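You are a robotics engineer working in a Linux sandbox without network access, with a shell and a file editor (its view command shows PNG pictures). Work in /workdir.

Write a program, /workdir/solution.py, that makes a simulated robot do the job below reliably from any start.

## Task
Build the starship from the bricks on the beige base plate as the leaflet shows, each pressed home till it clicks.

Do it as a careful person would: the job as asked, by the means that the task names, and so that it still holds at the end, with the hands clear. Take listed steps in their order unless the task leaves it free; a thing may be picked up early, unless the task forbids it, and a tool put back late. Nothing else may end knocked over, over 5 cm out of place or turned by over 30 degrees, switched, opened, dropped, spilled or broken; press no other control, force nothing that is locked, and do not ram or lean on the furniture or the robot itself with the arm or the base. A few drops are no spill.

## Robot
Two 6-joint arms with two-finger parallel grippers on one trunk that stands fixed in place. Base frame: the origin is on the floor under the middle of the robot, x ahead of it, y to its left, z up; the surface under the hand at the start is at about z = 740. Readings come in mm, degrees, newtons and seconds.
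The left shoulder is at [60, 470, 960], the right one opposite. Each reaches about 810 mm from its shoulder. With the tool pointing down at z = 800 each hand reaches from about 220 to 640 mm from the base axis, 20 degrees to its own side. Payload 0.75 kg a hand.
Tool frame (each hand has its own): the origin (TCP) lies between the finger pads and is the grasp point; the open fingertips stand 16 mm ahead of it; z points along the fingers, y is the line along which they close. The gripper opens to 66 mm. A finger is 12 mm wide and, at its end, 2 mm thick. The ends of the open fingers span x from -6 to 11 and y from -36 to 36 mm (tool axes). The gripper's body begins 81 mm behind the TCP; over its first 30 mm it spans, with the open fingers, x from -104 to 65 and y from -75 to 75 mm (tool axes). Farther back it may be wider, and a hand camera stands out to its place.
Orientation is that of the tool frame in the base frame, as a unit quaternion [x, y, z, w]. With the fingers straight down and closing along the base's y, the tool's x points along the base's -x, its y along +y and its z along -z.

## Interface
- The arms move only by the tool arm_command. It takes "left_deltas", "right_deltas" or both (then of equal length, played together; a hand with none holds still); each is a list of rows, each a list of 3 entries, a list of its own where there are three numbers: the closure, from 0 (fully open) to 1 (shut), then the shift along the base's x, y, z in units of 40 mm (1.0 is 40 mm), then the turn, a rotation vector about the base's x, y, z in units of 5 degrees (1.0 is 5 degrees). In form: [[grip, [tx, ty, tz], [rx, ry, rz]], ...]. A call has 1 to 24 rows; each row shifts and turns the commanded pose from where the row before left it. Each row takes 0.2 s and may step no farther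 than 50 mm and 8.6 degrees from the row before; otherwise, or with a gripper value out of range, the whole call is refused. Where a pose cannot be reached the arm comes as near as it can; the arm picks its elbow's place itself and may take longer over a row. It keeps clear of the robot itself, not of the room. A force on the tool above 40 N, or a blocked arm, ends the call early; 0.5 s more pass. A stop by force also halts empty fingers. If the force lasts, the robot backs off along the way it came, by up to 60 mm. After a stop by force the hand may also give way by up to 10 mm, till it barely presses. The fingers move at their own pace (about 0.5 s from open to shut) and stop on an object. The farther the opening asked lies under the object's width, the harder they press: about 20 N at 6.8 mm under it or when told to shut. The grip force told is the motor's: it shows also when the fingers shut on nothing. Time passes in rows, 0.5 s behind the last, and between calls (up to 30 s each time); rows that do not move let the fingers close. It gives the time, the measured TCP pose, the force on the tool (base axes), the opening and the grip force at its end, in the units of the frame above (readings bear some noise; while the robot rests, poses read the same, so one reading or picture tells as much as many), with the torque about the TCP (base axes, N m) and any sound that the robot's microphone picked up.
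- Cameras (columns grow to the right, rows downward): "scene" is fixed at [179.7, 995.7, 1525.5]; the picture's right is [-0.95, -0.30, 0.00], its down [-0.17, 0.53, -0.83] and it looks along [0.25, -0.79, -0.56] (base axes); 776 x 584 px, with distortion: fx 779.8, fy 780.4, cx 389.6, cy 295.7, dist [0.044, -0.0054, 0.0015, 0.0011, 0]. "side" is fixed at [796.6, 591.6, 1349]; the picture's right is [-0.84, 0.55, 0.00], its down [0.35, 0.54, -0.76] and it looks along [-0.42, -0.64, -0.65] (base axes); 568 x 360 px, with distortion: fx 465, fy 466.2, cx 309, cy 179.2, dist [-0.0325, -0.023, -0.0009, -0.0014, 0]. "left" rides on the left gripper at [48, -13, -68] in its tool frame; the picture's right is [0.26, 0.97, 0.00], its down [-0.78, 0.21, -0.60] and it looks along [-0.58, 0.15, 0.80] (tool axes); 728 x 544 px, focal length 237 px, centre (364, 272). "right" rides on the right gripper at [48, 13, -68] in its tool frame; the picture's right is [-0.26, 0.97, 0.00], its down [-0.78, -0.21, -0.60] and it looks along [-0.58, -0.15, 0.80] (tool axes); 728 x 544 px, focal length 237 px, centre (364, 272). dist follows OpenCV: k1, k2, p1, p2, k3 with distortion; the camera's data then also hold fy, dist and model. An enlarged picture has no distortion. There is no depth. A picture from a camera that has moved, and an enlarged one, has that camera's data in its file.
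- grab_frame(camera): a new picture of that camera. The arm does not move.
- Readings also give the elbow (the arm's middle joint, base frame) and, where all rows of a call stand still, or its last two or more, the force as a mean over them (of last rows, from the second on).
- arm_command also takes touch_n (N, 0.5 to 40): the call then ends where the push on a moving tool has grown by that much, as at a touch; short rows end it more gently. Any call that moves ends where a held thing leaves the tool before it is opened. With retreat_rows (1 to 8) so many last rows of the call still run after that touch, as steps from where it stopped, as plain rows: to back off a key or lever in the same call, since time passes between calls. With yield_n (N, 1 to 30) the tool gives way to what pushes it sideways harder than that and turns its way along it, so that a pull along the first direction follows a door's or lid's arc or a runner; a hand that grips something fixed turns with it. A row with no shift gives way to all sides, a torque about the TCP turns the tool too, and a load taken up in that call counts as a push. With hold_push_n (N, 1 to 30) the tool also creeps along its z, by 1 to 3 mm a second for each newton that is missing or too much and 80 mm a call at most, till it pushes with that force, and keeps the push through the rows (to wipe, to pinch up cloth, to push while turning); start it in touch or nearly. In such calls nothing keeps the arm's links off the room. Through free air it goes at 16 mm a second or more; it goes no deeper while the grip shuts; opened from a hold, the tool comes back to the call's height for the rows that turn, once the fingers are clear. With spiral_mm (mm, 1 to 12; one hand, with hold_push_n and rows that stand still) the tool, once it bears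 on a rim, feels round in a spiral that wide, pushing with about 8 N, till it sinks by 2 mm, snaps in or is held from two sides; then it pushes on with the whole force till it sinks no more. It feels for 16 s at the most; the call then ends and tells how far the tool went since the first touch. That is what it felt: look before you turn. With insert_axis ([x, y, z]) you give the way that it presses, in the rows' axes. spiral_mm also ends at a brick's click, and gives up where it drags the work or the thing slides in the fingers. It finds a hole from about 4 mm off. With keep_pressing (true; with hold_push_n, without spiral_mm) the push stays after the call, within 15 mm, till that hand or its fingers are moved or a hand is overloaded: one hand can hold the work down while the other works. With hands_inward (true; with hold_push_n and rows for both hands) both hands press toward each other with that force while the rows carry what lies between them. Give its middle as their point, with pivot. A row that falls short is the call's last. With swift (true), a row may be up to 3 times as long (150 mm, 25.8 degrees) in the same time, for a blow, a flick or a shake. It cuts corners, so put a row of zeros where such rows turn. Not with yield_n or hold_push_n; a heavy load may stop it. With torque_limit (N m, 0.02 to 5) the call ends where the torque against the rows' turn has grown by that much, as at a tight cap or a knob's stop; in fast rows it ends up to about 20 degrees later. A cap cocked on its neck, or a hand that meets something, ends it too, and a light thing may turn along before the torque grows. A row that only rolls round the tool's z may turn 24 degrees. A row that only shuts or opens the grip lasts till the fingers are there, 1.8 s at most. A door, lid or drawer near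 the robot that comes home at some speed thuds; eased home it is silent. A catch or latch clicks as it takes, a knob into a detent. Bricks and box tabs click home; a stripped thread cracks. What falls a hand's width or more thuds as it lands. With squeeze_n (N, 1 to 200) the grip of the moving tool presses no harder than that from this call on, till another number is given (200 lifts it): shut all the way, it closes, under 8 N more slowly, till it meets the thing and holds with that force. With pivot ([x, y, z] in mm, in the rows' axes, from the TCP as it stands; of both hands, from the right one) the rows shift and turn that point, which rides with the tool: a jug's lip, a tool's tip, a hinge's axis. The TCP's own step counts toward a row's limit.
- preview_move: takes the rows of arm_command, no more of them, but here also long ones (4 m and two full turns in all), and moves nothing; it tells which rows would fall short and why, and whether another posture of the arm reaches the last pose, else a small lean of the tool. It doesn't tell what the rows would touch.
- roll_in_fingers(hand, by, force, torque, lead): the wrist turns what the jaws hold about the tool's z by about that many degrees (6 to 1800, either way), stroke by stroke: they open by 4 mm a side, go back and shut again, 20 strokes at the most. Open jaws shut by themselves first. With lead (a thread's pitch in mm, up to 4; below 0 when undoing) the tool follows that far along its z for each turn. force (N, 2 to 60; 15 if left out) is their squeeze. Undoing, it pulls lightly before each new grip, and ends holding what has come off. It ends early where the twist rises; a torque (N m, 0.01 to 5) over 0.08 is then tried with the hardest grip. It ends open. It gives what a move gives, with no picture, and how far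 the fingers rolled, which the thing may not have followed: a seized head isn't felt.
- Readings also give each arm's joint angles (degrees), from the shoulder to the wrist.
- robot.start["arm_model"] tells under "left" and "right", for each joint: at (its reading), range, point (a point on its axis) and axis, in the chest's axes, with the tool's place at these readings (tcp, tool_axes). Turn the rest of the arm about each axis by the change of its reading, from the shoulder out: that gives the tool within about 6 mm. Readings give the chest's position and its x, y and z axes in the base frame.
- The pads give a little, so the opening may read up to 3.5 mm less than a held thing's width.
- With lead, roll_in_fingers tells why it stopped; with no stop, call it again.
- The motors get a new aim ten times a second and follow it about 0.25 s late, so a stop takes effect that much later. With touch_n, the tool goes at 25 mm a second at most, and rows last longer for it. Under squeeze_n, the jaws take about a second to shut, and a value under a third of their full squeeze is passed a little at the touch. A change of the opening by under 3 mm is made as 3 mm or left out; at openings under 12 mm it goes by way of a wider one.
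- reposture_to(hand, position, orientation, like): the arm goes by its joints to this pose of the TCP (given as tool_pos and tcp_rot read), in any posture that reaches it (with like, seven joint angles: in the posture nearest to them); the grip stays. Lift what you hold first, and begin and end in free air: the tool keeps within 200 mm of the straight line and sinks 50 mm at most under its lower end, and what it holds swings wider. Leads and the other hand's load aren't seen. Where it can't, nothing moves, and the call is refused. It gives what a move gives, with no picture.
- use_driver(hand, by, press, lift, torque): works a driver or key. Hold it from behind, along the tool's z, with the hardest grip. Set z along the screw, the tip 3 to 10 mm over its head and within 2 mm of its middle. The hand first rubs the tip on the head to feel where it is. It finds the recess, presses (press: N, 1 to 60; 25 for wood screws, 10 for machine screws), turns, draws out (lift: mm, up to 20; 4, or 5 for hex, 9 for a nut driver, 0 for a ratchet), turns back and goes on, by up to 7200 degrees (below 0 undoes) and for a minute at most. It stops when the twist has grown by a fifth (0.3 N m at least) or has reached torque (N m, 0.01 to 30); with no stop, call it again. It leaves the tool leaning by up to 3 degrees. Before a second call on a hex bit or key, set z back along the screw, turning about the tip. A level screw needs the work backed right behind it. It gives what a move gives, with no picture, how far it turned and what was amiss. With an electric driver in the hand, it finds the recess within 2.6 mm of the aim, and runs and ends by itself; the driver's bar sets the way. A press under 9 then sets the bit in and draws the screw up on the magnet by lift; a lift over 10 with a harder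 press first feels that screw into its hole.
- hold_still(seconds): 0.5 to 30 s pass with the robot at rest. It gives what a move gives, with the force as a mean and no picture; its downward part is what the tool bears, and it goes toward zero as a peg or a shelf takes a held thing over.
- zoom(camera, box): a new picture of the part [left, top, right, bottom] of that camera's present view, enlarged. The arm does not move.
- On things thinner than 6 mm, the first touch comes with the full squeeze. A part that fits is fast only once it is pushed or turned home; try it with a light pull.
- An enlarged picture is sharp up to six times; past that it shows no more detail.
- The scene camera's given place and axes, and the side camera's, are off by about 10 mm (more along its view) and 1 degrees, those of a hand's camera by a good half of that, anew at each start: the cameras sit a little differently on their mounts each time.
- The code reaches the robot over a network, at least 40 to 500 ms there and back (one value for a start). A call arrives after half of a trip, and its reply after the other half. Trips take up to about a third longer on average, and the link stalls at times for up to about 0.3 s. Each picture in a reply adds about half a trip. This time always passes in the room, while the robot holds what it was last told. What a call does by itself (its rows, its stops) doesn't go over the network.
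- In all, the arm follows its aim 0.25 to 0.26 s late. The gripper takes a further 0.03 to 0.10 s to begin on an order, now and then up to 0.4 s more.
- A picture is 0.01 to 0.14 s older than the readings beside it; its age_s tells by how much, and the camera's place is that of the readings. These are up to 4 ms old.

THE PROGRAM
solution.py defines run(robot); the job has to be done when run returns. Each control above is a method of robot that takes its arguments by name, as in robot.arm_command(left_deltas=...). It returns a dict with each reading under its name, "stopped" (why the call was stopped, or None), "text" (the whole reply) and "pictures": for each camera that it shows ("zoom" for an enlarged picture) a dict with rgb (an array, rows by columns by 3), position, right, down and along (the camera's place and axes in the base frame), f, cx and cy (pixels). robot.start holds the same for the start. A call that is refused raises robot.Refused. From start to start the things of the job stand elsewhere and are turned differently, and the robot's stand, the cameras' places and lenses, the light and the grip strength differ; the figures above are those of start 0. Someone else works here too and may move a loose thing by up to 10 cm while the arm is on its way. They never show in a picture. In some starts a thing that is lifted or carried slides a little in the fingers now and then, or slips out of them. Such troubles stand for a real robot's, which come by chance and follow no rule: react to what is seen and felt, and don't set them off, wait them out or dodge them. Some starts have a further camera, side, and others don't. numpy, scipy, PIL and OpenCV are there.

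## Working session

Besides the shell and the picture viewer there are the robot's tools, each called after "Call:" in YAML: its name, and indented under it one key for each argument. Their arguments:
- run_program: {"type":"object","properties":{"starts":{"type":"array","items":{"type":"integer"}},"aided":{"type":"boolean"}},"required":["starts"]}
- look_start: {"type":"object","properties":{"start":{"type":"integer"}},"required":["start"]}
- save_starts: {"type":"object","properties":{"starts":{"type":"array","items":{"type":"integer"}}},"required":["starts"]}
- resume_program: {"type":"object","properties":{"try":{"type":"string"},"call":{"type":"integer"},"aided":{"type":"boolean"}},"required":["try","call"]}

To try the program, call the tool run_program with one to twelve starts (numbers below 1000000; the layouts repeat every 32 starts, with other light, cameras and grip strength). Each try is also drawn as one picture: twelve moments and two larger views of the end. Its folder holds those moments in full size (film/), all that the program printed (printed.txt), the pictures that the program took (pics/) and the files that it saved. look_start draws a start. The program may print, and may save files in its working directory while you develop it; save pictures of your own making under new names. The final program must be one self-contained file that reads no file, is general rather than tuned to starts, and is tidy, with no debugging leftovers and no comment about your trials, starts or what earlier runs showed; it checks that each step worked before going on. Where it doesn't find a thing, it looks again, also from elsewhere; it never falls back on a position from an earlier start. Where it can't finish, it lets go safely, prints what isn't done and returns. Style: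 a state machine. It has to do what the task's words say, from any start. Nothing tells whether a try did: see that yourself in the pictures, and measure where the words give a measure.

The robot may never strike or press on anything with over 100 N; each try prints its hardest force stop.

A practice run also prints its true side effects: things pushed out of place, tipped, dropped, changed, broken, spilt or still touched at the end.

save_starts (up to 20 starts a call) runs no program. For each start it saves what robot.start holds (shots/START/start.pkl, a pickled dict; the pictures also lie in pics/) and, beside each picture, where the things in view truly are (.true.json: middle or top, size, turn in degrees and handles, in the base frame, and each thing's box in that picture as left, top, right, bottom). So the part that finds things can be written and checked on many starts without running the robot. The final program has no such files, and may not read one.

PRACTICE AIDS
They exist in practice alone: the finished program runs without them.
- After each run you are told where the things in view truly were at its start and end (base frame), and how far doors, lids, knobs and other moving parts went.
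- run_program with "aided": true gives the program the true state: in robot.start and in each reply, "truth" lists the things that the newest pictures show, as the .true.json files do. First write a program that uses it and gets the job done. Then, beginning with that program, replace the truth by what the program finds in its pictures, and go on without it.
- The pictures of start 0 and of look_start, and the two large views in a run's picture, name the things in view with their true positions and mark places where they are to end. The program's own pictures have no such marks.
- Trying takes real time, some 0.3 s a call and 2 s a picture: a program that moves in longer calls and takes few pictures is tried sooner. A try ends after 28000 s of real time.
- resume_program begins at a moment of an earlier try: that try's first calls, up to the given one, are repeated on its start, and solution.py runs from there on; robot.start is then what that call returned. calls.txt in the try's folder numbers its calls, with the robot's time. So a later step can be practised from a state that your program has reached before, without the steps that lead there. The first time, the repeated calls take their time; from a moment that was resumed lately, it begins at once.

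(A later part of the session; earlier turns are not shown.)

Call:
run_program:
  starts: [4,26,11,15,44,45,22,18,0,28]
  aided: true

```text
start 4: the program ran to its end; ended at 555 s after 320 calls; force stops 0; side effects: none; picture: runs/034_start4/film.png
truly, at the start (base frame, mm): beige base plate middle [474.0, -28.0, 751.0], turned -88.0 degrees; dark grey two-by-four brick middle [344.0, -103.0, 752.0], turned 154.0 degrees; dark grey two-by-four brick middle [560.0, -336.0, 755.0], turned 129.0 degrees; white two-by-three sloped brick middle [316.0, 133.0, 746.0], turned 129.0 degrees; white two-by-four brick middle [386.0, -271.0, 755.0], turned 74.0 degrees; white two-by-four brick middle [593.0, -268.0, 755.0], turned -23.0 degrees; red two-by-two sloped brick middle [429.0, 131.0, 755.0], turned -59.0 degrees; red two-by-two sloped brick middle [303.0, -64.0, 746.0], turned -31.0 degrees; grey two-by-six brick middle [526.0, 58.0, 755.0], turned -174.0 degrees; grey two-by-six brick middle [493.0, 133.0, 755.0], turned 88.0 degrees; black two-by-two brick middle [437.0, 184.0, 755.0], turned -90.0 degrees; white two-by-three brick middle [286.0, -148.0, 746.0], turned 14.0 degrees; white two-by-two sloped brick middle [421.0, 335.0, 746.0], turned 52.0 degrees; black round brick middle [596.0, -139.0, 755.0], turned 48.0 degrees; black round brick middle [466.0, 195.0, 755.0], turned -8.0 degrees; red two-by-four brick middle [290.0, 4.0, 746.0], turned -76.0 degrees
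truly, at the end (base frame, mm): beige base plate middle [474.0, -28.0, 751.0], turned -88.0 degrees; dark grey two-by-four brick middle [409.0, -127.0, 755.0], turned -179.0 degrees; dark grey two-by-four brick middle [560.0, -336.0, 755.0], turned 129.0 degrees; white two-by-three sloped brick middle [451.0, 76.0, 757.0], turned 91.0 degrees; white two-by-four brick middle [386.0, -271.0, 755.0], turned 74.0 degrees; white two-by-four brick middle [593.0, -268.0, 755.0], turned -23.0 degrees; red two-by-two sloped brick middle [429.0, 131.0, 755.0], turned -59.0 degrees; red two-by-two sloped brick middle [303.0, -64.0, 746.0], turned -31.0 degrees; grey two-by-six brick middle [526.0, 58.0, 755.0], turned -174.0 degrees; grey two-by-six brick middle [493.0, 133.0, 755.0], turned 88.0 degrees; black two-by-two brick middle [437.0, 184.0, 755.0], turned -90.0 degrees; white two-by-three brick middle [286.0, -148.0, 746.0], turned 14.0 degrees; white two-by-two sloped brick middle [421.0, 335.0, 746.0], turned 52.0 degrees; black round brick middle [596.0, -139.0, 755.0], turned 48.0 degrees; black round brick middle [466.0, 195.0, 755.0], turned -8.0 degrees; red two-by-four brick middle [290.0, 4.0, 746.0], turned -76.0 degrees
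built 0 t=554 real=825 grasp=11 missed=0 set_down=11 dropped=0 lost=0 search=0 regrip=0 land=0 hook=0 level=0 press=0 lift_off=0 tug=0 tamp=0 stop=0

start 26: the program ran to its end; ended at 553 s after 250 calls; force stops 0; side effects: none; picture: runs/034_start26/film.png
truly, at the start (base frame, mm): beige base plate middle [447.0, 68.0, 751.0], turned 176.0 degrees; dark grey two-by-four brick middle [404.0, -99.0, 755.0], turned 45.0 degrees; dark grey two-by-four brick middle [605.0, 42.0, 755.0], turned -177.0 degrees; white two-by-three sloped brick middle [305.0, -182.0, 746.0], turned 47.0 degrees; white two-by-four brick middle [566.0, -123.0, 755.0], turned -2.0 degrees; white two-by-four brick middle [538.0, -279.0, 752.0], turned -99.0 degrees; red two-by-two sloped brick middle [441.0, 214.0, 755.0], turned -94.0 degrees; red two-by-two sloped brick middle [298.0, -14.0, 746.0], turned -2.0 degrees; grey two-by-six brick middle [388.0, -274.0, 753.0], turned -146.0 degrees; grey two-by-six brick middle [495.0, 209.0, 755.0], turned 86.0 degrees; black two-by-two brick middle [461.0, 280.0, 755.0], turned -118.0 degrees; white two-by-three brick middle [297.0, -128.0, 746.0], turned 0.0 degrees; white two-by-two sloped brick middle [634.0, 256.0, 748.0], turned -53.0 degrees; black round brick middle [305.0, 149.0, 746.0], turned -13.0 degrees; black round brick middle [494.0, 277.0, 755.0], turned 93.0 degrees; red two-by-four brick middle [544.0, 249.0, 755.0], turned 157.0 degrees
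truly, at the end (base frame, mm): beige base plate middle [447.0, 68.0, 751.0], turned 176.0 degrees; dark grey two-by-four brick middle [404.0, -99.0, 755.0], turned 45.0 degrees; dark grey two-by-four brick middle [605.0, 42.0, 755.0], turned -177.0 degrees; white two-by-three sloped brick middle [490.0, -36.0, 757.0], turned 107.0 degrees; white two-by-four brick middle [566.0, -123.0, 755.0], turned -2.0 degrees; white two-by-four brick middle [434.0, -143.0, 755.0], turned 180.0 degrees; red two-by-two sloped brick middle [441.0, 214.0, 755.0], turned -94.0 degrees; red two-by-two sloped brick middle [298.0, -14.0, 746.0], turned -2.0 degrees; grey two-by-six brick middle [400.0, -203.0, 755.0], turned -150.0 degrees; grey two-by-six brick middle [495.0, 209.0, 755.0], turned 86.0 degrees; black two-by-two brick middle [461.0, 280.0, 755.0], turned -118.0 degrees; white two-by-three brick middle [297.0, -128.0, 746.0], turned 0.0 degrees; white two-by-two sloped brick middle [542.0, 306.0, 755.0], turned -162.0 degrees; black round brick middle [305.0, 149.0, 746.0], turned -13.0 degrees; black round brick middle [494.0, 277.0, 755.0], turned 93.0 degrees; red two-by-four brick middle [544.0, 249.0, 755.0], turned 157.0 degrees
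built 0 t=552 real=776 grasp=7 missed=0 set_down=7 dropped=1 lost=1 search=0 regrip=0 land=0 hook=0 level=0 press=0 lift_off=0 tug=0 tamp=0 stop=1

start 11: the program ran to its end; ended at 556 s after 249 calls; force stops 0; side effects: none; picture: runs/034_start11/film.png
truly, at the start (base frame, mm): beige base plate middle [480.0, -116.0, 751.0], turned -46.0 degrees; dark grey two-by-four brick middle [338.0, -292.0, 746.0], turned -179.0 degrees; dark grey two-by-four brick middle [346.0, -58.0, 746.0], turned 172.0 degrees; white two-by-three sloped brick middle [375.0, -304.0, 752.0], turned 12.0 degrees; white two-by-four brick middle [622.0, -299.0, 755.0], turned -29.0 degrees; white two-by-four brick middle [417.0, -417.0, 752.0], turned -146.0 degrees; red two-by-two sloped brick middle [479.0, 74.0, 755.0], turned -92.0 degrees; red two-by-two sloped brick middle [599.0, -197.0, 755.0], turned 156.0 degrees; grey two-by-six brick middle [625.0, -83.0, 755.0], turned -37.0 degrees; grey two-by-six brick middle [533.0, 70.0, 755.0], turned 87.0 degrees; black two-by-two brick middle [477.0, 121.0, 755.0], turned -90.0 degrees; white two-by-three brick middle [366.0, -110.0, 746.0], turned 150.0 degrees; white two-by-two sloped brick middle [564.0, 17.0, 755.0], turned 43.0 degrees; black round brick middle [349.0, -342.0, 746.0], turned 144.0 degrees; black round brick middle [520.0, 125.0, 755.0], turned -178.0 degrees; red two-by-four brick middle [390.0, 34.0, 755.0], turned 70.0 degrees
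truly, at the end (base frame, mm): beige base plate middle [480.0, -116.0, 751.0], turned -46.0 degrees; dark grey two-by-four brick middle [338.0, -292.0, 746.0], turned -179.0 degrees; dark grey two-by-four brick middle [346.0, -58.0, 746.0], turned 172.0 degrees; white two-by-three sloped brick middle [434.0, -211.0, 755.0], turned -34.0 degrees; white two-by-four brick middle [622.0, -299.0, 755.0], turned -29.0 degrees; white two-by-four brick middle [502.0, -230.0, 755.0], turned -120.0 degrees; red two-by-two sloped brick middle [479.0, 74.0, 755.0], turned -92.0 degrees; red two-by-two sloped brick middle [599.0, -197.0, 755.0], turned 156.0 degrees; grey two-by-six brick middle [625.0, -83.0, 755.0], turned -37.0 degrees; grey two-by-six brick middle [533.0, 70.0, 755.0], turned 87.0 degrees; black two-by-two brick middle [477.0, 121.0, 755.0], turned -90.0 degrees; white two-by-three brick middle [366.0, -110.0, 746.0], turned 150.0 degrees; white two-by-two sloped brick middle [564.0, 17.0, 755.0], turned 43.0 degrees; black round brick middle [349.0, -342.0, 746.0], turned 144.0 degrees; black round brick middle [520.0, 125.0, 755.0], turned -178.0 degrees; red two-by-four brick middle [390.0, 34.0, 755.0], turned 70.0 degrees
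built 0 t=555 real=799 grasp=6 missed=0 set_down=6 dropped=0 lost=6 search=0 regrip=0 land=0 hook=0 level=0 press=0 lift_off=0 tug=0 tamp=0 stop=0

start 15: the program ran to its end; ended at 531 s after 297 calls; force stops 0; side effects: none; picture: runs/034_start15/film.png
truly, at the start (base frame, mm): beige base plate middle [504.0, -76.0, 751.0], turned 81.0 degrees; dark grey two-by-four brick middle [498.0, -252.0, 755.0], turned 157.0 degrees; dark grey two-by-four brick middle [443.0, -393.0, 746.0], turned -131.0 degrees; white two-by-three sloped brick middle [385.0, -199.0, 755.0], turned 33.0 degrees; white two-by-four brick middle [306.0, -3.0, 746.0], turned -93.0 degrees; white two-by-four brick middle [332.0, -298.0, 752.0], turned -137.0 degrees; red two-by-two sloped brick middle [429.0, 124.0, 755.0], turned -92.0 degrees; red two-by-two sloped brick middle [339.0, -66.0, 755.0], turned -165.0 degrees; grey two-by-six brick middle [333.0, 53.0, 753.0], turned 47.0 degrees; grey two-by-six brick middle [483.0, 120.0, 755.0], turned 87.0 degrees; black two-by-two brick middle [449.0, 191.0, 755.0], turned -81.0 degrees; white two-by-three brick middle [379.0, -397.0, 746.0], turned 159.0 degrees; white two-by-two sloped brick middle [303.0, -84.0, 746.0], turned 133.0 degrees; black round brick middle [370.0, -146.0, 755.0], turned 154.0 degrees; black round brick middle [437.0, 157.0, 755.0], turned 173.0 degrees; red two-by-four brick middle [295.0, 149.0, 746.0], turned -91.0 degrees
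truly, at the end (base frame, mm): beige base plate middle [504.0, -76.0, 751.0], turned 81.0 degrees; dark grey two-by-four brick middle [498.0, -252.0, 755.0], turned 157.0 degrees; dark grey two-by-four brick middle [443.0, -393.0, 746.0], turned -131.0 degrees; white two-by-three sloped brick middle [385.0, -199.0, 755.0], turned 33.0 degrees; white two-by-four brick middle [393.0, -32.0, 755.0], turned -150.0 degrees; white two-by-four brick middle [440.0, -179.0, 755.0], turned -106.0 degrees; red two-by-two sloped brick middle [429.0, 124.0, 755.0], turned -92.0 degrees; red two-by-two sloped brick middle [339.0, -66.0, 755.0], turned -165.0 degrees; grey two-by-six brick middle [393.0, -94.0, 755.0], turned 73.0 degrees; grey two-by-six brick middle [483.0, 120.0, 755.0], turned 87.0 degrees; black two-by-two brick middle [449.0, 191.0, 755.0], turned -81.0 degrees; white two-by-three brick middle [379.0, -397.0, 746.0], turned 159.0 degrees; white two-by-two sloped brick middle [303.0, -84.0, 746.0], turned 133.0 degrees; black round brick middle [370.0, -146.0, 755.0], turned 154.0 degrees; black round brick middle [437.0, 157.0, 755.0], turned 173.0 degrees; red two-by-four brick middle [295.0, 149.0, 746.0], turned -91.0 degrees
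built 0 t=531 real=821 grasp=9 missed=0 set_down=9 dropped=0 lost=1 search=0 regrip=0 land=0 hook=0 level=0 press=0 lift_off=0 tug=0 tamp=0 stop=0

start 44: the program ran to its end; ended at 555 s after 277 calls; force stops 0; side effects: none; picture: runs/034_start44/film.png
truly, at the start (base frame, mm): beige base plate middle [465.0, -85.0, 751.0], turned -88.0 degrees; dark grey two-by-four brick middle [344.0, -347.0, 755.0], turned 79.0 degrees; dark grey two-by-four brick middle [333.0, -401.0, 751.0], turned -114.0 degrees; white two-by-three sloped brick middle [302.0, -292.0, 746.0], turned 145.0 degrees; white two-by-four brick middle [287.0, -25.0, 746.0], turned -10.0 degrees; white two-by-four brick middle [463.0, -460.0, 746.0], turned 119.0 degrees; red two-by-two sloped brick middle [432.0, 79.0, 755.0], turned -92.0 degrees; red two-by-two sloped brick middle [373.0, -423.0, 743.0], turned 146.0 degrees; grey two-by-six brick middle [584.0, -133.0, 755.0], turned 153.0 degrees; grey two-by-six brick middle [494.0, 69.0, 755.0], turned -25.0 degrees; black two-by-two brick middle [441.0, 113.0, 755.0], turned 162.0 degrees; white two-by-three brick middle [590.0, -313.0, 755.0], turned -131.0 degrees; white two-by-two sloped brick middle [440.0, 270.0, 746.0], turned 13.0 degrees; black round brick middle [375.0, -63.0, 755.0], turned 69.0 degrees; black round brick middle [510.0, 111.0, 755.0], turned -100.0 degrees; red two-by-four brick middle [351.0, -8.0, 755.0], turned -165.0 degrees
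truly, at the end (base frame, mm): beige base plate middle [465.0, -85.0, 751.0], turned -88.0 degrees; dark grey two-by-four brick middle [344.0, -347.0, 755.0], turned 79.0 degrees; dark grey two-by-four brick middle [427.0, -189.0, 755.0], turned -180.0 degrees; white two-by-three sloped brick middle [302.0, -292.0, 746.0], turned 145.0 degrees; white two-by-four brick middle [287.0, -25.0, 746.0], turned -10.0 degrees; white two-by-four brick middle [463.0, -460.0, 746.0], turned 119.0 degrees; red two-by-two sloped brick middle [378.0, 50.0, 755.0], turned 131.0 degrees; red two-by-two sloped brick middle [378.0, -163.0, 755.0], turned -31.0 degrees; grey two-by-six brick middle [584.0, -133.0, 755.0], turned 153.0 degrees; grey two-by-six brick middle [494.0, 69.0, 755.0], turned -25.0 degrees; black two-by-two brick middle [441.0, 113.0, 755.0], turned 162.0 degrees; white two-by-three brick middle [590.0, -313.0, 755.0], turned -131.0 degrees; white two-by-two sloped brick middle [440.0, 270.0, 746.0], turned 13.0 degrees; black round brick middle [375.0, -63.0, 755.0], turned 69.0 degrees; black round brick middle [510.0, 111.0, 755.0], turned -100.0 degrees; red two-by-four brick middle [351.0, -8.0, 755.0], turned -165.0 degrees
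built 0 t=554 real=874 grasp=9 missed=0 set_down=9 dropped=0 lost=0 search=0 regrip=0 land=0 hook=0 level=0 press=0 lift_off=0 tug=0 tamp=0 stop=0

start 45: the program ran to its end; ended at 532 s after 264 calls; force stops 0; side effects: none; picture: runs/034_start45/film.png
truly, at the start (base frame, mm): beige base plate middle [467.0, -60.0, 751.0], turned -102.0 degrees; dark grey two-by-four brick middle [340.0, -38.0, 755.0], turned -11.0 degrees; dark grey two-by-four brick middle [636.0, 65.0, 746.0], turned 90.0 degrees; white two-by-three sloped brick middle [287.0, -265.0, 746.0], turned -47.0 degrees; white two-by-four brick middle [530.0, -251.0, 755.0], turned 87.0 degrees; white two-by-four brick middle [585.0, -178.0, 755.0], turned 82.0 degrees; red two-by-two sloped brick middle [429.0, 124.0, 755.0], turned -92.0 degrees; red two-by-two sloped brick middle [281.0, -216.0, 746.0], turned -19.0 degrees; grey two-by-six brick middle [303.0, -119.0, 746.0], turned -85.0 degrees; grey two-by-six brick middle [483.0, 120.0, 755.0], turned 87.0 degrees; black two-by-two brick middle [427.0, 171.0, 755.0], turned -90.0 degrees; white two-by-three brick middle [533.0, -307.0, 755.0], turned -31.0 degrees; white two-by-two sloped brick middle [517.0, 160.0, 755.0], turned -99.0 degrees; black round brick middle [324.0, -386.0, 746.0], turned -85.0 degrees; black round brick middle [480.0, 188.0, 755.0], turned 95.0 degrees; red two-by-four brick middle [554.0, 40.0, 755.0], turned -175.0 degrees
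truly, at the end (base frame, mm): beige base plate middle [467.0, -60.0, 751.0], turned -102.0 degrees; dark grey two-by-four brick middle [340.0, -38.0, 755.0], turned -11.0 degrees; dark grey two-by-four brick middle [430.0, -157.0, 755.0], turned 29.0 degrees; white two-by-three sloped brick middle [287.0, -265.0, 746.0], turned -47.0 degrees; white two-by-four brick middle [530.0, -251.0, 755.0], turned 87.0 degrees; white two-by-four brick middle [585.0, -178.0, 755.0], turned 82.0 degrees; red two-by-two sloped brick middle [429.0, 124.0, 755.0], turned -92.0 degrees; red two-by-two sloped brick middle [281.0, -216.0, 746.0], turned -19.0 degrees; grey two-by-six brick middle [511.0, -183.0, 755.0], turned -15.0 degrees; grey two-by-six brick middle [483.0, 120.0, 755.0], turned 87.0 degrees; black two-by-two brick middle [427.0, 171.0, 755.0], turned -90.0 degrees; white two-by-three brick middle [533.0, -307.0, 755.0], turned -31.0 degrees; white two-by-two sloped brick middle [517.0, 160.0, 755.0], turned -99.0 degrees; black round brick middle [324.0, -386.0, 746.0], turned -85.0 degrees; black round brick middle [480.0, 188.0, 755.0], turned 95.0 degrees; red two-by-four brick middle [554.0, 40.0, 755.0], turned -175.0 degrees
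built 0 t=531 real=841 grasp=8 missed=0 set_down=8 dropped=0 lost=0 search=0 regrip=0 land=0 hook=0 level=0 press=0 lift_off=0 tug=0 tamp=0 stop=0

start 22: the program ran to its end; ended at 550 s after 300 calls; force stops 0; side effects: none; picture: runs/034_start22/film.png
truly, at the start (base frame, mm): beige base plate middle [514.0, -92.0, 751.0], turned -179.0 degrees; dark grey two-by-four brick middle [339.0, -407.0, 755.0], turned 161.0 degrees; dark grey two-by-four brick middle [352.0, -50.0, 755.0], turned 106.0 degrees; white two-by-three sloped brick middle [558.0, -414.0, 755.0], turned 143.0 degrees; white two-by-four brick middle [504.0, -410.0, 755.0], turned 174.0 degrees; white two-by-four brick middle [320.0, -160.0, 748.0], turned -78.0 degrees; red two-by-two sloped brick middle [444.0, 0.0, 755.0], turned -133.0 degrees; red two-by-two sloped brick middle [534.0, -226.0, 755.0], turned 22.0 degrees; grey two-by-six brick middle [578.0, -196.0, 755.0], turned 61.0 degrees; grey two-by-six brick middle [483.0, 20.0, 755.0], turned 87.0 degrees; black two-by-two brick middle [448.0, 66.0, 755.0], turned -85.0 degrees; white two-by-three brick middle [591.0, -249.0, 755.0], turned -63.0 degrees; white two-by-two sloped brick middle [566.0, 98.0, 755.0], turned 168.0 degrees; black round brick middle [282.0, -175.0, 746.0], turned 5.0 degrees; black round brick middle [415.0, 71.0, 755.0], turned -8.0 degrees; red two-by-four brick middle [457.0, 243.0, 746.0], turned 39.0 degrees
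truly, at the end (base frame, mm): beige base plate middle [514.0, -92.0, 751.0], turned -179.0 degrees; dark grey two-by-four brick middle [339.0, -407.0, 755.0], turned 161.0 degrees; dark grey two-by-four brick middle [352.0, -50.0, 755.0], turned 106.0 degrees; white two-by-three sloped brick middle [558.0, -414.0, 755.0], turned 143.0 degrees; white two-by-four brick middle [504.0, -410.0, 755.0], turned 174.0 degrees; white two-by-four brick middle [387.0, -131.0, 755.0], turned -119.0 degrees; red two-by-two sloped brick middle [429.0, 5.0, 757.0], turned 76.0 degrees; red two-by-two sloped brick middle [534.0, -226.0, 755.0], turned 22.0 degrees; grey two-by-six brick middle [578.0, -196.0, 755.0], turned 61.0 degrees; grey two-by-six brick middle [483.0, 20.0, 755.0], turned 87.0 degrees; black two-by-two brick middle [448.0, 66.0, 755.0], turned -85.0 degrees; white two-by-three brick middle [591.0, -249.0, 755.0], turned -63.0 degrees; white two-by-two sloped brick middle [566.0, 98.0, 755.0], turned 167.0 degrees; black round brick middle [282.0, -175.0, 746.0], turned 5.0 degrees; black round brick middle [415.0, 71.0, 755.0], turned -8.0 degrees; red two-by-four brick middle [457.0, 243.0, 746.0], turned 39.0 degrees
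built 0 t=549 real=911 grasp=10 missed=0 set_down=10 dropped=0 lost=0 search=0 regrip=0 land=0 hook=0 level=0 press=0 lift_off=0 tug=0 tamp=0 stop=0

start 18: the program ran to its end; ended at 530 s after 228 calls; force stops 0; side effects: none; picture: runs/034_start18/film.png
truly, at the start (base frame, mm): beige base plate middle [527.0, -29.0, 751.0], turned 88.0 degrees; dark grey two-by-four brick middle [466.0, -376.0, 746.0], turned 93.0 degrees; dark grey two-by-four brick middle [615.0, -138.0, 755.0], turned 23.0 degrees; white two-by-three sloped brick middle [347.0, -91.0, 746.0], turned -81.0 degrees; white two-by-four brick middle [373.0, 27.0, 748.0], turned 80.0 degrees; white two-by-four brick middle [344.0, 18.0, 746.0], turned 145.0 degrees; red two-by-two sloped brick middle [479.0, 174.0, 755.0], turned -92.0 degrees; red two-by-two sloped brick middle [455.0, -301.0, 755.0], turned 127.0 degrees; grey two-by-six brick middle [558.0, -375.0, 746.0], turned 160.0 degrees; grey two-by-six brick middle [521.0, 183.0, 755.0], turned 110.0 degrees; black two-by-two brick middle [484.0, 243.0, 755.0], turned -10.0 degrees; white two-by-three brick middle [375.0, -353.0, 746.0], turned 40.0 degrees; white two-by-two sloped brick middle [414.0, -55.0, 755.0], turned -151.0 degrees; black round brick middle [438.0, -3.0, 755.0], turned -96.0 degrees; black round brick middle [530.0, 238.0, 755.0], turned 95.0 degrees; red two-by-four brick middle [340.0, 208.0, 746.0], turned 111.0 degrees
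truly, at the end (base frame, mm): beige base plate middle [527.0, -29.0, 751.0], turned 88.0 degrees; dark grey two-by-four brick middle [466.0, -376.0, 746.0], turned 93.0 degrees; dark grey two-by-four brick middle [615.0, -138.0, 755.0], turned 23.0 degrees; white two-by-three sloped brick middle [347.0, -91.0, 746.0], turned -81.0 degrees; white two-by-four brick middle [435.0, 59.0, 755.0], turned -76.0 degrees; white two-by-four brick middle [344.0, 18.0, 746.0], turned 145.0 degrees; red two-by-two sloped brick middle [479.0, 174.0, 755.0], turned -92.0 degrees; red two-by-two sloped brick middle [455.0, -301.0, 755.0], turned 127.0 degrees; grey two-by-six brick middle [558.0, -375.0, 746.0], turned 160.0 degrees; grey two-by-six brick middle [521.0, 183.0, 755.0], turned 110.0 degrees; black two-by-two brick middle [484.0, 243.0, 755.0], turned -10.0 degrees; white two-by-three brick middle [375.0, -353.0, 746.0], turned 40.0 degrees; white two-by-two sloped brick middle [427.0, -52.0, 757.0], turned 15.0 degrees; black round brick middle [427.0, 26.0, 755.0], turned -92.0 degrees; black round brick middle [530.0, 238.0, 755.0], turned 95.0 degrees; red two-by-four brick middle [340.0, 208.0, 746.0], turned 111.0 degrees
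built 0 t=530 real=772 grasp=6 missed=0 set_down=6 dropped=0 lost=0 search=0 regrip=0 land=0 hook=0 level=0 press=0 lift_off=0 tug=0 tamp=0 stop=0

start 0: the program ran to its end; ended at 534 s after 277 calls; force stops 0; side effects: none; picture: runs/034_start0/film.png
truly, at the start (base frame, mm): beige base plate middle [450.0, 104.0, 751.0], turned 63.0 degrees; dark grey two-by-four brick middle [354.0, -260.0, 755.0], turned -74.0 degrees; dark grey two-by-four brick middle [499.0, -225.0, 755.0], turned 4.0 degrees; white two-by-three sloped brick middle [582.0, -1.0, 755.0], turned -33.0 degrees; white two-by-four brick middle [325.0, 52.0, 751.0], turned 133.0 degrees; white two-by-four brick middle [303.0, -51.0, 746.0], turned 133.0 degrees; red two-by-two sloped brick middle [432.0, 213.0, 755.0], turned 6.0 degrees; red two-by-two sloped brick middle [335.0, -333.0, 746.0], turned 66.0 degrees; grey two-by-six brick middle [548.0, -109.0, 755.0], turned -44.0 degrees; grey two-by-six brick middle [483.0, 220.0, 755.0], turned 87.0 degrees; black two-by-two brick middle [427.0, 271.0, 755.0], turned -90.0 degrees; white two-by-three brick middle [283.0, -154.0, 746.0], turned 157.0 degrees; white two-by-two sloped brick middle [472.0, -32.0, 755.0], turned 172.0 degrees; black round brick middle [468.0, -151.0, 755.0], turned 102.0 degrees; black round brick middle [458.0, 268.0, 755.0], turned 19.0 degrees; red two-by-four brick middle [304.0, 151.0, 746.0], turned -113.0 degrees
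truly, at the end (base frame, mm): beige base plate middle [450.0, 104.0, 751.0], turned 63.0 degrees; dark grey two-by-four brick middle [354.0, -263.0, 754.0], turned -73.0 degrees; dark grey two-by-four brick middle [499.0, -225.0, 755.0], turned 4.0 degrees; white two-by-three sloped brick middle [401.0, -40.0, 755.0], turned 27.0 degrees; white two-by-four brick middle [389.0, 236.0, 755.0], turned 120.0 degrees; white two-by-four brick middle [303.0, -51.0, 746.0], turned 133.0 degrees; red two-by-two sloped brick middle [432.0, 213.0, 755.0], turned 6.0 degrees; red two-by-two sloped brick middle [335.0, -333.0, 746.0], turned 66.0 degrees; grey two-by-six brick middle [548.0, -109.0, 755.0], turned -44.0 degrees; grey two-by-six brick middle [483.0, 220.0, 755.0], turned 87.0 degrees; black two-by-two brick middle [427.0, 272.0, 755.0], turned -90.0 degrees; white two-by-three brick middle [283.0, -154.0, 746.0], turned 157.0 degrees; white two-by-two sloped brick middle [472.0, -32.0, 755.0], turned 172.0 degrees; black round brick middle [468.0, -151.0, 755.0], turned 102.0 degrees; black round brick middle [458.0, 268.0, 755.0], turned 18.0 degrees; red two-by-four brick middle [304.0, 151.0, 746.0], turned -113.0 degrees
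built 0 t=534 real=900 grasp=9 missed=0 set_down=9 dropped=0 lost=0 search=0 regrip=0 land=0 hook=0 level=0 press=0 lift_off=0 tug=0 tamp=0 stop=0

start 28: the program ran to its end; ended at 546 s after 292 calls; force stops 0; side effects: none; picture: runs/034_start28/film.png
truly, at the start (base frame, mm): beige base plate middle [561.0, -96.0, 751.0], turned 160.0 degrees; dark grey two-by-four brick middle [455.0, -503.0, 746.0], turned 113.0 degrees; dark grey two-by-four brick middle [442.0, -94.0, 755.0], turned 3.0 degrees; white two-by-three sloped brick middle [340.0, -14.0, 746.0], turned -153.0 degrees; white two-by-four brick middle [382.0, -223.0, 752.0], turned 122.0 degrees; white two-by-four brick middle [558.0, -234.0, 755.0], turned 97.0 degrees; red two-by-two sloped brick middle [479.0, 24.0, 755.0], turned -92.0 degrees; red two-by-two sloped brick middle [488.0, -282.0, 755.0], turned 105.0 degrees; grey two-by-six brick middle [345.0, -133.0, 746.0], turned -178.0 degrees; grey two-by-six brick middle [533.0, 20.0, 755.0], turned 87.0 degrees; black two-by-two brick middle [502.0, 88.0, 755.0], turned 116.0 degrees; white two-by-three brick middle [637.0, -227.0, 755.0], turned 166.0 degrees; white two-by-two sloped brick middle [470.0, -224.0, 755.0], turned -147.0 degrees; black round brick middle [591.0, -432.0, 755.0], turned 0.0 degrees; black round brick middle [561.0, 77.0, 755.0], turned -37.0 degrees; red two-by-four brick middle [437.0, -186.0, 755.0], turned -32.0 degrees
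truly, at the end (base frame, mm): beige base plate middle [561.0, -96.0, 751.0], turned 160.0 degrees; dark grey two-by-four brick middle [455.0, -503.0, 746.0], turned 113.0 degrees; dark grey two-by-four brick middle [442.0, -94.0, 755.0], turned 3.0 degrees; white two-by-three sloped brick middle [428.0, -33.0, 755.0], turned -160.0 degrees; white two-by-four brick middle [513.0, -190.0, 755.0], turned 74.0 degrees; white two-by-four brick middle [558.0, -234.0, 755.0], turned 97.0 degrees; red two-by-two sloped brick middle [479.0, 24.0, 755.0], turned -92.0 degrees; red two-by-two sloped brick middle [488.0, -282.0, 755.0], turned 105.0 degrees; grey two-by-six brick middle [345.0, -133.0, 746.0], turned -178.0 degrees; grey two-by-six brick middle [533.0, 20.0, 755.0], turned 87.0 degrees; black two-by-two brick middle [502.0, 88.0, 755.0], turned 116.0 degrees; white two-by-three brick middle [637.0, -227.0, 755.0], turned 166.0 degrees; white two-by-two sloped brick middle [470.0, -224.0, 755.0], turned -147.0 degrees; black round brick middle [591.0, -432.0, 755.0], turned 0.0 degrees; black round brick middle [561.0, 77.0, 755.0], turned -37.0 degrees; red two-by-four brick middle [437.0, -186.0, 755.0], turned -32.0 degrees
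built 0 t=546 real=860 grasp=10 missed=0 set_down=10 dropped=0 lost=0 search=0 regrip=0 land=0 hook=0 level=0 press=0 lift_off=0 tug=0 tamp=0 stop=0
```

```bash
cd /workdir; ls -d runs/034*; for s in 4 26 11 15 44 45 22 18 0 28; do echo "== $s"; grep -h "close\|RELEASE_AT" runs/034_start$s/log.txt | sed 's/\[ */[/g' | awk '/close 6/{printf "%s g %s/%s w %s ax %s%s%s", $1,$4,$5,$8,$10,$11,$12; next} /close 200/{printf " f %s/%s", $4,$5; next} {print " | " $0}' | sed 's/RELEASE_AT//; s/  */ /g' | cut -c1-170; done
```

```text
runs/034_start0
runs/034_start11
runs/034_start15
runs/034_start18
runs/034_start22
runs/034_start26
runs/034_start28
runs/034_start4
runs/034_start44
runs/034_start45
== 4
[112] g 23.7/5.8 w 23.8 ax [1.0.0.] f 23.3/27.9 | [117] 2x3 slope side from [-0. -0.6 -0.8] now [-0. -0.6 -0.8] tilt 30 fall -0.6 [562.6 112.2 757.6]
[129] g 15.5/6.6 w 15.8 ax [0.1.0.] f 15.2/28.3 | [135] 2x2 slope side from [-1. -0. 0.] now [-0.6 -0. -0.8] tilt -39 fall -1.7 [417.8 244. 755.9]
[153] g 15.5/4.8 w 15.8 ax [0.-1.0.] f 14.8/29.7 | [158] 2x2 slope side from [0.7 0.3 -0.7] now [0.2 -0. -1. ] tilt -9 fall -0.8 [393. 87.1 755. ]
[177] g 15.2/7.3 w 15.8 ax [0.-1.0.] f 14.8/28.6 | [182] 2x4 side from [0.3 0.2 -0.9] now [0.1 -0. -1. ] tilt -14 fall -0.0 [407.7 -125.9 755.1]
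[197] g 23.7/7.4 w 23.8 ax [1.0.0.] f 22.9/27.6 | [202] 2x3 slope side from [-0. -0. -1.] now [-0. 0.9 -0.3] tilt 35 fall -0.1 [454.6 75.6 758. ]
[215] g 23.7/5.6 w 23.8 ax [1.0.0.] f 23.3/27.6 | [220] 2x3 slope upright from [-0. 1. -0.] now [-0. 0.6 -0.8] tilt -35 fall -0.9 [429.1 77.2 756.6]
[233] g 23.7/5.8 w 23.8 ax [1.0.0.] f 22.9/27.3 | [239] 2x3 slope side from [-0. 0. -1.] now [-0. 0.9 -0.3] tilt 39 fall 0.7 [454.1 74.9 758.9]
[252] g 23.7/7.6 w 23.8 ax [1.0.0.] f 23.3/28.0 | [257] 2x3 slope upright from [-0. 1. 0.] now [-0. 0.7 -0.8] tilt -29 fall -1.1 [442. 87.6 756.8]
[269] g 23.7/6.3 w 23.8 ax [1.0.0.] f 22.9/28.0 | [274] 2x3 slope side from [-0. -0. -1.] now [0. 0.9 -0.3] tilt 35 fall -0.0 [456. 76.2 758.1]
[291] g 23.7/7.1 w 23.8 ax [1.0.0.] f 23.3/28.0 | [296] 2x3 slope upright from [-0. 1. 0.] now [0. 0.6 -0.8] tilt -34 fall -0.9 [441.4 89.3 756.8]
[309] g 23.3/8.1 w 23.8 ax [1.0.0.] f 22.9/27.8 | [315] 2x3 slope side from [-0. -0. -1.] now [0. 0.9 -0.3] tilt 34 fall 0.1 [454. 76.6 758.2]
== 26
[125] g 17.7/6.6 w 15.8 ax [-1.0.0.] f 17.2/33.4 | [131] 2x2 slope side from [-0. 1. 0.] now [-0.3 0.8 -0.6] tilt 54 fall 1.2 [552.1 305.1 761.5]
[145] g 15.3/7.4 w 15.8 ax [0.-1.0.] f 14.6/32.7[169] g 15.3/6.6 w 15.8 ax [0.1.0.] f 14.6/32.5 | [174] 2x4 side from [-0.4 -0.1 -0.9] now [-0.1 0. -1. ] tilt -9 fall -0.
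[187] g 15.3/7.2 w 15.8 ax [0.1.0.] f 14.6/32.9 | [192] 2x6 side from [-0.2 -0.3 -0.9] now [-0. -0. -1.] tilt -4 fall 0.5 [406.1 -199.6 754.7]
[204] g 23.4/6.3 w 23.8 ax [1.0.0.] f 22.9/31.1 | [209] 2x3 slope side from [0. -0. -1.] now [-0. 0.9 -0.3] tilt 34 fall -0.6 [502. -32.1 757.5]
[221] g 23.7/7.2 w 23.8 ax [1.0.0.] f 23.1/31.1 | [227] 2x3 slope upright from [0. 1. 0.] now [-0. 0.5 -0.9] tilt -30 fall 0.5 [394.3 -30.9 757.6]
[240] g 23.4/7.1 w 23.8 ax [1.0.0.] f 22.9/31.1 | [245] 2x3 slope side from [-0. 0. -1.] now [0. 0.9 -0.4] tilt 34 fall -0.2 [502.3 -32.4 757.9]
== 11
[147] g 15.5/6.7 w 15.8 ax [0.1.0.] f 14.9/25.7 | [152] 2x3 slope side from [-1. -0. 0.] now [-0.8 0. -0.6] tilt -34 fall -1.1 [431.1 -211.3 760.1]
[165] g 15.5/6.2 w 15.8 ax [0.1.0.] f 14.9/26.0 | [170] 2x4 side from [-0.2 -0.3 -0.9] now [-0. -0. -1.] tilt -9 fall -1.2 [501.3 -233.7 753.1]
[185] g 15.5/6.4 w 15.8 ax [1.0.0.] f 14.9/26.0 | [190] 2x2 slope side from [-0. 0. -1.] now [0. -0.9 -0.4] tilt -34 fall 0.3 [431.7 76.4 758.4]
[202] g 15.5/6.8 w 15.8 ax [1.0.0.] f 15.2/26.2 | [208] 2x2 slope upright from [-0. -1. -0.] now [-0. -0.5 -0.8] tilt 24 fall -0.7 [430.5 -18.7 756.7]
[220] g 15.5/4.0 w 15.8 ax [1.0.0.] f 14.9/26.0 | [226] 2x2 slope side from [0. -0. -1.] now [-0. -0.9 -0.3] tilt -39 fall -0.1 [430.6 87.8 758. ]
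[238] g 15.5/6.8 w 15.8 ax [1.0.0.] f 15.2/25.8 | [244] 2x2 slope upright from [-0. -1. -0.] now [-0. -0.6 -0.8] tilt 20 fall 0.5 [431.6 76.3 758.2]
== 15
[113] g 15.5/8.4 w 15.8 ax [0.1.0.] f 14.8/33.3 | [118] 2x4 side from [0. 0. 1.] now [0. -0. 1.] tilt 0 fall -0.4 [394.5 -44.4 755.1]
[134] g 31.7/8.4 w 31.8 ax [-1.0.0.] f 31.3/32.4 | [139] 2x4 side from [0. 0. 1.] now [0. -1. 0.2] tilt -35 fall -0.5 [407.6 -7.4 757.2]
[158] g 31.7/8.3 w 31.8 ax [1.0.0.] f 31.0/32.4 | [164] 2x4 side from [-0. 1. -0.] now [-0. 0.5 -0.8] tilt -34 fall -1.6 [393.7 -31.9 755.8]
[178] g 15.1/7.1 w 15.8 ax [0.1.0.] f 14.8/33.2 | [183] 2x6 side from [-0.2 0.3 -0.9] now [0.1 0. -1. ] tilt 0 fall 0.7 [394.1 -91.6 756.1]
[196] g 15.1/8.2 w 15.8 ax [0.1.0.] f 14.8/33.0 | [201] 2x4 side from [-0.3 0.3 -0.9] now [-0. -0. -1.] tilt -15 fall -1.2 [441.5 -175.7 753.3]
[224] g 15.5/6.4 w 15.8 ax [-1.0.0.] f 14.8/33.0 | [230] 2x2 slope side from [-0. -0. -1.] now [-0. 0.9 -0.4] tilt -35 fall -0.1 [381.2 64. 758. ]
[243] g 15.5/7.0 w 15.8 ax [-1.0.0.] f 14.8/32.9 | [248] 2x2 slope upright from [0. 1. -0.] now [0. 0.6 -0.8] tilt 19 fall -1.3 [381.4 16.8 756.5]
[263] g 15.5/7.4 w 15.8 ax [1.0.0.] f 14.8/32.7 | [269] 2x2 slope side from [-0. 0. -1.] now [0. -0.9 -0.4] tilt -35 fall 0.0 [382.6 17.1 758.1]
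[286] g 15.5/6.5 w 15.8 ax [-1.0.0.] f 15.1/32.6 | [292] 2x2 slope upright from [0. -1. -0.] now [-0. -0.6 -0.8] tilt -30 fall 1.8 [382.8 16.9 759.5]
== 44
[114] g 15.5/7.9 w 15.8 ax [0.1.0.] f 14.9/33.0 | [120] 2x2 slope side from [0.6 0. 0.8] now [0.8 0. -0.6] tilt 59 fall 4.9 [381.7 -165. 763.3]
[134] g 17.3/6.6 w 15.8 ax [0.1.0.] f 15.8/28.3 | [139] 2x3 slope side from [0.3 -0.4 -0.8] now [0.5 -0. -0.9] tilt 20 fall 2.7 [418.4 17. 762. ]
[151] g 15.3/6.3 w 15.8 ax [0.1.0.] f 14.8/32.7 | [156] 2x4 side from [-0.2 0.4 -0.9] now [-0.1 0. -1. ] tilt -20 fall -1.8 [429.5 -188.1 753.4]
[175] g 15.5/7.3 w 15.8 ax [1.0.0.] f 14.8/33.0 | [181] 2x2 slope side from [-0. 0. -1.] now [-0. 0.9 -0.4] tilt 35 fall -0.1 [491.3 14.8 758.1]
[196] g 15.7/6.3 w 15.8 ax [1.0.0.] f 15.1/32.7 | [202] 2x2 slope upright from [0. 1. -0.] now [0. 0.6 -0.8] tilt -24 fall -0.9 [382.6 40.2 756.7]
[215] g 15.1/7.0 w 15.8 ax [1.0.0.] f 14.6/33.8 | [220] 2x2 slope side from [-0. -0. -1.] now [-0. 0.9 -0.3] tilt 40 fall -0.1 [490. 15.6 758. ]
[232] g 15.7/6.0 w 15.8 ax [1.0.0.] f 15.1/33.1 | [237] 2x2 slope upright from [-0. 1. 0.] now [0. 0.6 -0.8] tilt -24 fall -0.6 [382.4 40.4 756.9]
[250] g 15.5/7.0 w 15.8 ax [1.0.0.] f 14.9/33.4 | [255] 2x2 slope side from [-0. -0. -1.] now [0. 0.9 -0.3] tilt 39 fall 0.0 [490. 17. 758.1]
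[267] g 15.7/6.9 w 15.8 ax [1.0.0.] f 15.1/32.6 | [272] 2x2 slope upright from [-0. 1. 0.] now [-0. 0.5 -0.9] tilt -29 fall -0.8 [382.2 52.1 756.3]
== 45
[118] g 15.5/8.1 w 15.8 ax [0.-1.0.] f 14.8/32.6 | [124] 2x4 side from [-0. 0. 1.] now [1. -0. 0.2] tilt -40 fall -0.5 [456.3 51.2 765.1]
[138] g 15.4/8.1 w 15.8 ax [1.0.0.] f 14.8/32.3 | [143] 2x2 slope side from [0. -1. -0.] now [-0. -1. 0.1] tilt 20 fall -0.3 [504.2 63.5 757.1]
[155] g 15.6/7.1 w 15.8 ax [1.0.0.] f 14.8/33.2 | [160] 2x2 slope side from [-0. -1. -0.] now [0. -0.7 -0.7] tilt 54 fall 3.0 [382.3 3.1 761. ]
[175] g 47.7/6.9 w 47.8 ax [-1.0.0.] f 47.2/31.8 | [180] 2x6 side from [-0. -0. 1.] now [0. 1. 0.3] tilt 39 fall -0.6 [394. -152. 757.4]
[192] g 47.7/5.2 w 47.8 ax [-1.0.0.] f 47.1/31.3 | [198] 2x6 side from [0. 1. -0.] now [-0. 0.5 -0.9] tilt 30 fall 0.6 [513.4 -175.3 757.7]
[211] g 15.6/7.9 w 15.8 ax [0.-1.0.] f 15.0/33.6 | [216] 2x4 side from [1. 0. -0.] now [0.7 -0. -0.7] tilt -9 fall -0.1 [431. -151. 763.7]
[231] g 15.3/7.6 w 15.8 ax [0.1.0.] f 14.6/32.9 | [237] 2x3 slope side from [0.4 0.1 -0.9] now [0.1 0. -1. ] tilt 4 fall -0.3 [453.8 63.7 754.3]
[251] g 15.5/6.3 w 15.8 ax [1.0.0.] f 14.8/32.7 | [256] 2x2 slope side from [-0. 0. -1.] now [0. -0.9 -0.3] tilt -34 fall -1.5 [382.6 2.8 756.6]
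== 22
[107] g 31.6/7.3 w 31.8 ax [1.0.0.] f 31.2/31.5 | [112] 2x4 side from [-0. 1. -0.] now [0. 0.5 -0.9] tilt -34 fall -0.4 [381.2 -128.4 757.1]
[128] g 15.6/7.1 w 15.8 ax [-1.0.0.] f 14.8/33.4 | [134] 2x2 slope side from [-0. 0. -1.] now [-0. 0.9 -0.4] tilt -40 fall 2.2 [431.5 13.7 760.3]
[150] g 15.6/6.5 w 15.8 ax [1.0.0.] f 15.2/33.0 | [155] 2x2 slope upright from [-0. 1. 0.] now [-0. 0.7 -0.8] tilt -24 fall -1.6 [371.9 52.8 756.3]
[168] g 15.6/8.1 w 15.8 ax [1.0.0.] f 14.8/32.4 | [174] 2x2 slope side from [-0. 0. -1.] now [-0. 0.9 -0.3] tilt 40 fall -0.5 [430.2 4.1 757.6]
[186] g 15.6/6.4 w 15.8 ax [1.0.0.] f 15.2/33.2 | [192] 2x2 slope upright from [-0. 1. 0.] now [0. 0.6 -0.8] tilt -30 fall 0.4 [383. 15.4 757.9]
[209] g 15.6/5.1 w 15.8 ax [1.0.0.] f 14.8/32.7 | [215] 2x2 slope side from [-0. 0. -1.] now [0. 0.9 -0.4] tilt 39 fall -0.2 [428.2 -9.8 757.9]
[228] g 15.6/6.2 w 15.8 ax [1.0.0.] f 15.2/33.2 | [234] 2x2 slope upright from [-0. 1. 0.] now [-0. 0.6 -0.8] tilt -29 fall -1.2 [379.9 14.5 756.3]
[251] g 15.6/7.6 w 15.8 ax [1.0.0.] f 14.8/33.3 | [256] 2x2 slope side from [0. 0. -1.] now [-0. 0.9 -0.4] tilt 34 fall 0.7 [429.2 2.7 758.9]
[271] g 15.6/6.9 w 15.8 ax [1.0.0.] f 15.2/33.2 | [277] 2x2 slope upright from [-0. 1. 0.] now [-0. 0.6 -0.8] tilt -29 fall -1.6 [383. 15.8 756. ]
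[290] g 15.6/6.7 w 15.8 ax [1.0.0.] f 14.8/33.7 | [295] 2x2 slope side from [-0. 0. -1.] now [-0. 0.9 -0.4] tilt 34 fall -0.8 [430. 5.2 757.3]
== 18
[120] g 31.7/6.3 w 31.8 ax [1.0.0.] f 31.4/25.1 | [126] 2x4 side from [0. 1. -0.] now [0. 0.5 -0.9] tilt -34 fall 0.8 [441.8 62.7 758.1]
[143] g 15.4/5.4 w 15.8 ax [-1.0.0.] f 15.0/25.7 | [149] 2x2 slope side from [-0. 0. -1.] now [-0. -0.9 -0.3] tilt 35 fall 0.3 [432.3 -44.9 758.3]
[162] g 15.7/6.6 w 15.8 ax [-1.0.0.] f 15.4/26.1 | [168] 2x2 slope upright from [-0. -1. 0.] now [0. -0.6 -0.8] tilt -29 fall 0.5 [430.6 -67.4 758.4]
[180] g 15.4/5.8 w 15.8 ax [-1.0.0.] f 15.0/25.5 | [186] 2x2 slope side from [0. 0. -1.] now [-0. -0.9 -0.4] tilt 40 fall -0.1 [431.2 -43.9 758.2]
[198] g 15.7/6.9 w 15.8 ax [-1.0.0.] f 15.4/25.9 | [204] 2x2 slope upright from [-0. -1. 0.] now [-0. -0.6 -0.8] tilt -29 fall -0.4 [429.8 -68.2 757.4]
[217] g 15.4/7.4 w 15.8 ax [-1.0.0.] f 15.0/25.6 | [223] 2x2 slope side from [-0. 0. -1.] now [-0. -0.9 -0.4] tilt 40 fall -0.1 [429.3 -43.8 758.1]
== 0
[115] g 15.6/5.0 w 15.8 ax [0.1.0.] f 15.1/19.7 | [120] 2x2 slope side from [0.6 -0. 0.8] now [0.4 0. 0.9] tilt 20 fall 5.1 [432.8 2.5 759.3]
[134] g 15.6/4.9 w 15.8 ax [0.1.0.] f 15.1/19.9 | [139] 2x2 slope side from [0.6 0. 0.8] now [0.8 -0. -0.6] tilt 55 fall 7.2 [382. 6.3 765.5]
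[153] g 15.4/3.2 w 15.8 ax [0.-1.0.] f 14.8/20.4 | [158] 2x4 side from [0.2 0.2 -1. ] now [0. 0. -1.] tilt -4 fall 0.7 [396.6 230.6 754.8]
[172] g 23.6/5.4 w 23.8 ax [-1.0.0.] f 23.1/19.7 | [177] 2x3 slope side from [-0. -0. -1.] now [-0. 0.9 -0.3] tilt -25 fall 3.0 [395.5 -54.6 761.2]
[189] g 23.7/5.3 w 23.8 ax [-1.0.0.] f 23.2/19.9 | [194] 2x3 slope upright from [0. 1. -0.] now [-0. 0.7 -0.8] tilt 24 fall -0.5 [428.5 -8.6 757.4]
[206] g 23.6/4.4 w 23.8 ax [-1.0.0.] f 23.1/19.5 | [211] 2x3 slope side from [0. 0. -1.] now [-0. 0.9 -0.4] tilt -35 fall 0.4 [393.4 -43.9 758.6]
[225] g 23.7/5.0 w 23.8 ax [-1.0.0.] f 23.2/19.4 | [231] 2x3 slope upright from [-0. 1. -0.] now [-0. 0.6 -0.8] tilt 20 fall 1.4 [430.2 -7.9 759.4]
[244] g 23.6/4.5 w 23.8 ax [-1.0.0.] f 23.1/20.3 | [250] 2x3 slope side from [0. 0. -1.] now [0. 0.9 -0.4] tilt -39 fall 0.9 [429.1 -20.2 759.1]
[267] g 23.7/5.0 w 23.8 ax [1.0.0.] f 23.2/19.9 | [272] 2x3 slope upright from [-0. 1. 0.] now [0. 0.6 -0.8] tilt -29 fall -1.1 [404.7 -45.1 757. ]
== 28
[105] g 31.5/4.9 w 31.8 ax [-1.0.0.] f 30.8/21.5 | [110] 2x4 side from [-0.3 -0.4 -0.9] now [0. -0.1 -1. ] tilt -5 fall -0.5 [514.2 -188.7 754. ]
[123] g 15.4/3.9 w 15.8 ax [0.-1.0.] f 14.7/22.7 | [128] 2x3 slope side from [0.4 -0.1 -0.9] now [0. 0. -1.] tilt -9 fall -0.6 [454.5 -139.8 753.8]
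[141] g 23.4/6.6 w 23.8 ax [-1.0.0.] f 23.1/22.0 | [146] 2x3 slope side from [-0. -0. -1.] now [-0. -0.9 -0.4] tilt 35 fall 0.1 [430.1 4.9 758.2]
[158] g 23.8/5.9 w 23.8 ax [-1.0.0.] f 23.4/22.5 | [164] 2x3 slope upright from [0. -1. -0.] now [0. -0.6 -0.8] tilt -29 fall 1.0 [431.6 -19.9 758.6]
[179] g 23.4/6.8 w 23.8 ax [-1.0.0.] f 23.1/22.1 | [185] 2x3 slope side from [-0. -0. -1.] now [-0. 0.9 -0.4] tilt -34 fall -0.6 [429.9 3.8 757.5]
[201] g 23.8/5.3 w 23.8 ax [1.0.0.] f 23.4/22.4 | [207] 2x3 slope upright from [0. 1. 0.] now [0. 0.6 -0.8] tilt -29 fall -0.9 [430.2 -19.7 756.7]
[221] g 23.4/3.6 w 23.8 ax [1.0.0.] f 23.1/22.0 | [226] 2x3 slope side from [-0. -0. -1.] now [-0. -0.9 -0.3] tilt -34 fall -0.9 [430.1 51.1 757.4]
[240] g 23.8/5.1 w 23.8 ax [-1.0.0.] f 23.4/21.9 | [246] 2x3 slope upright from [-0. -1. 0.] now [0. -0.6 -0.8] tilt -35 fall -0.4 [430.6 51.7 757.4]
[261] g 23.4/4.4 w 23.8 ax [1.0.0.] f 23.1/21.9 | [267] 2x3 slope side from [-0. 0. -1.] now [0. -0.9 -0.3] tilt -35 fall -1.6 [429. -20.5 756.5]
[281] g 23.8/5.5 w 23.8 ax [-1.0.0.] f 23.4/22.5 | [287] 2x3 slope upright from [-0. -1. 0.] now [-0. -0.6 -0.8] tilt -30 fall -1.0 [429.3 -32. 756.6]
```

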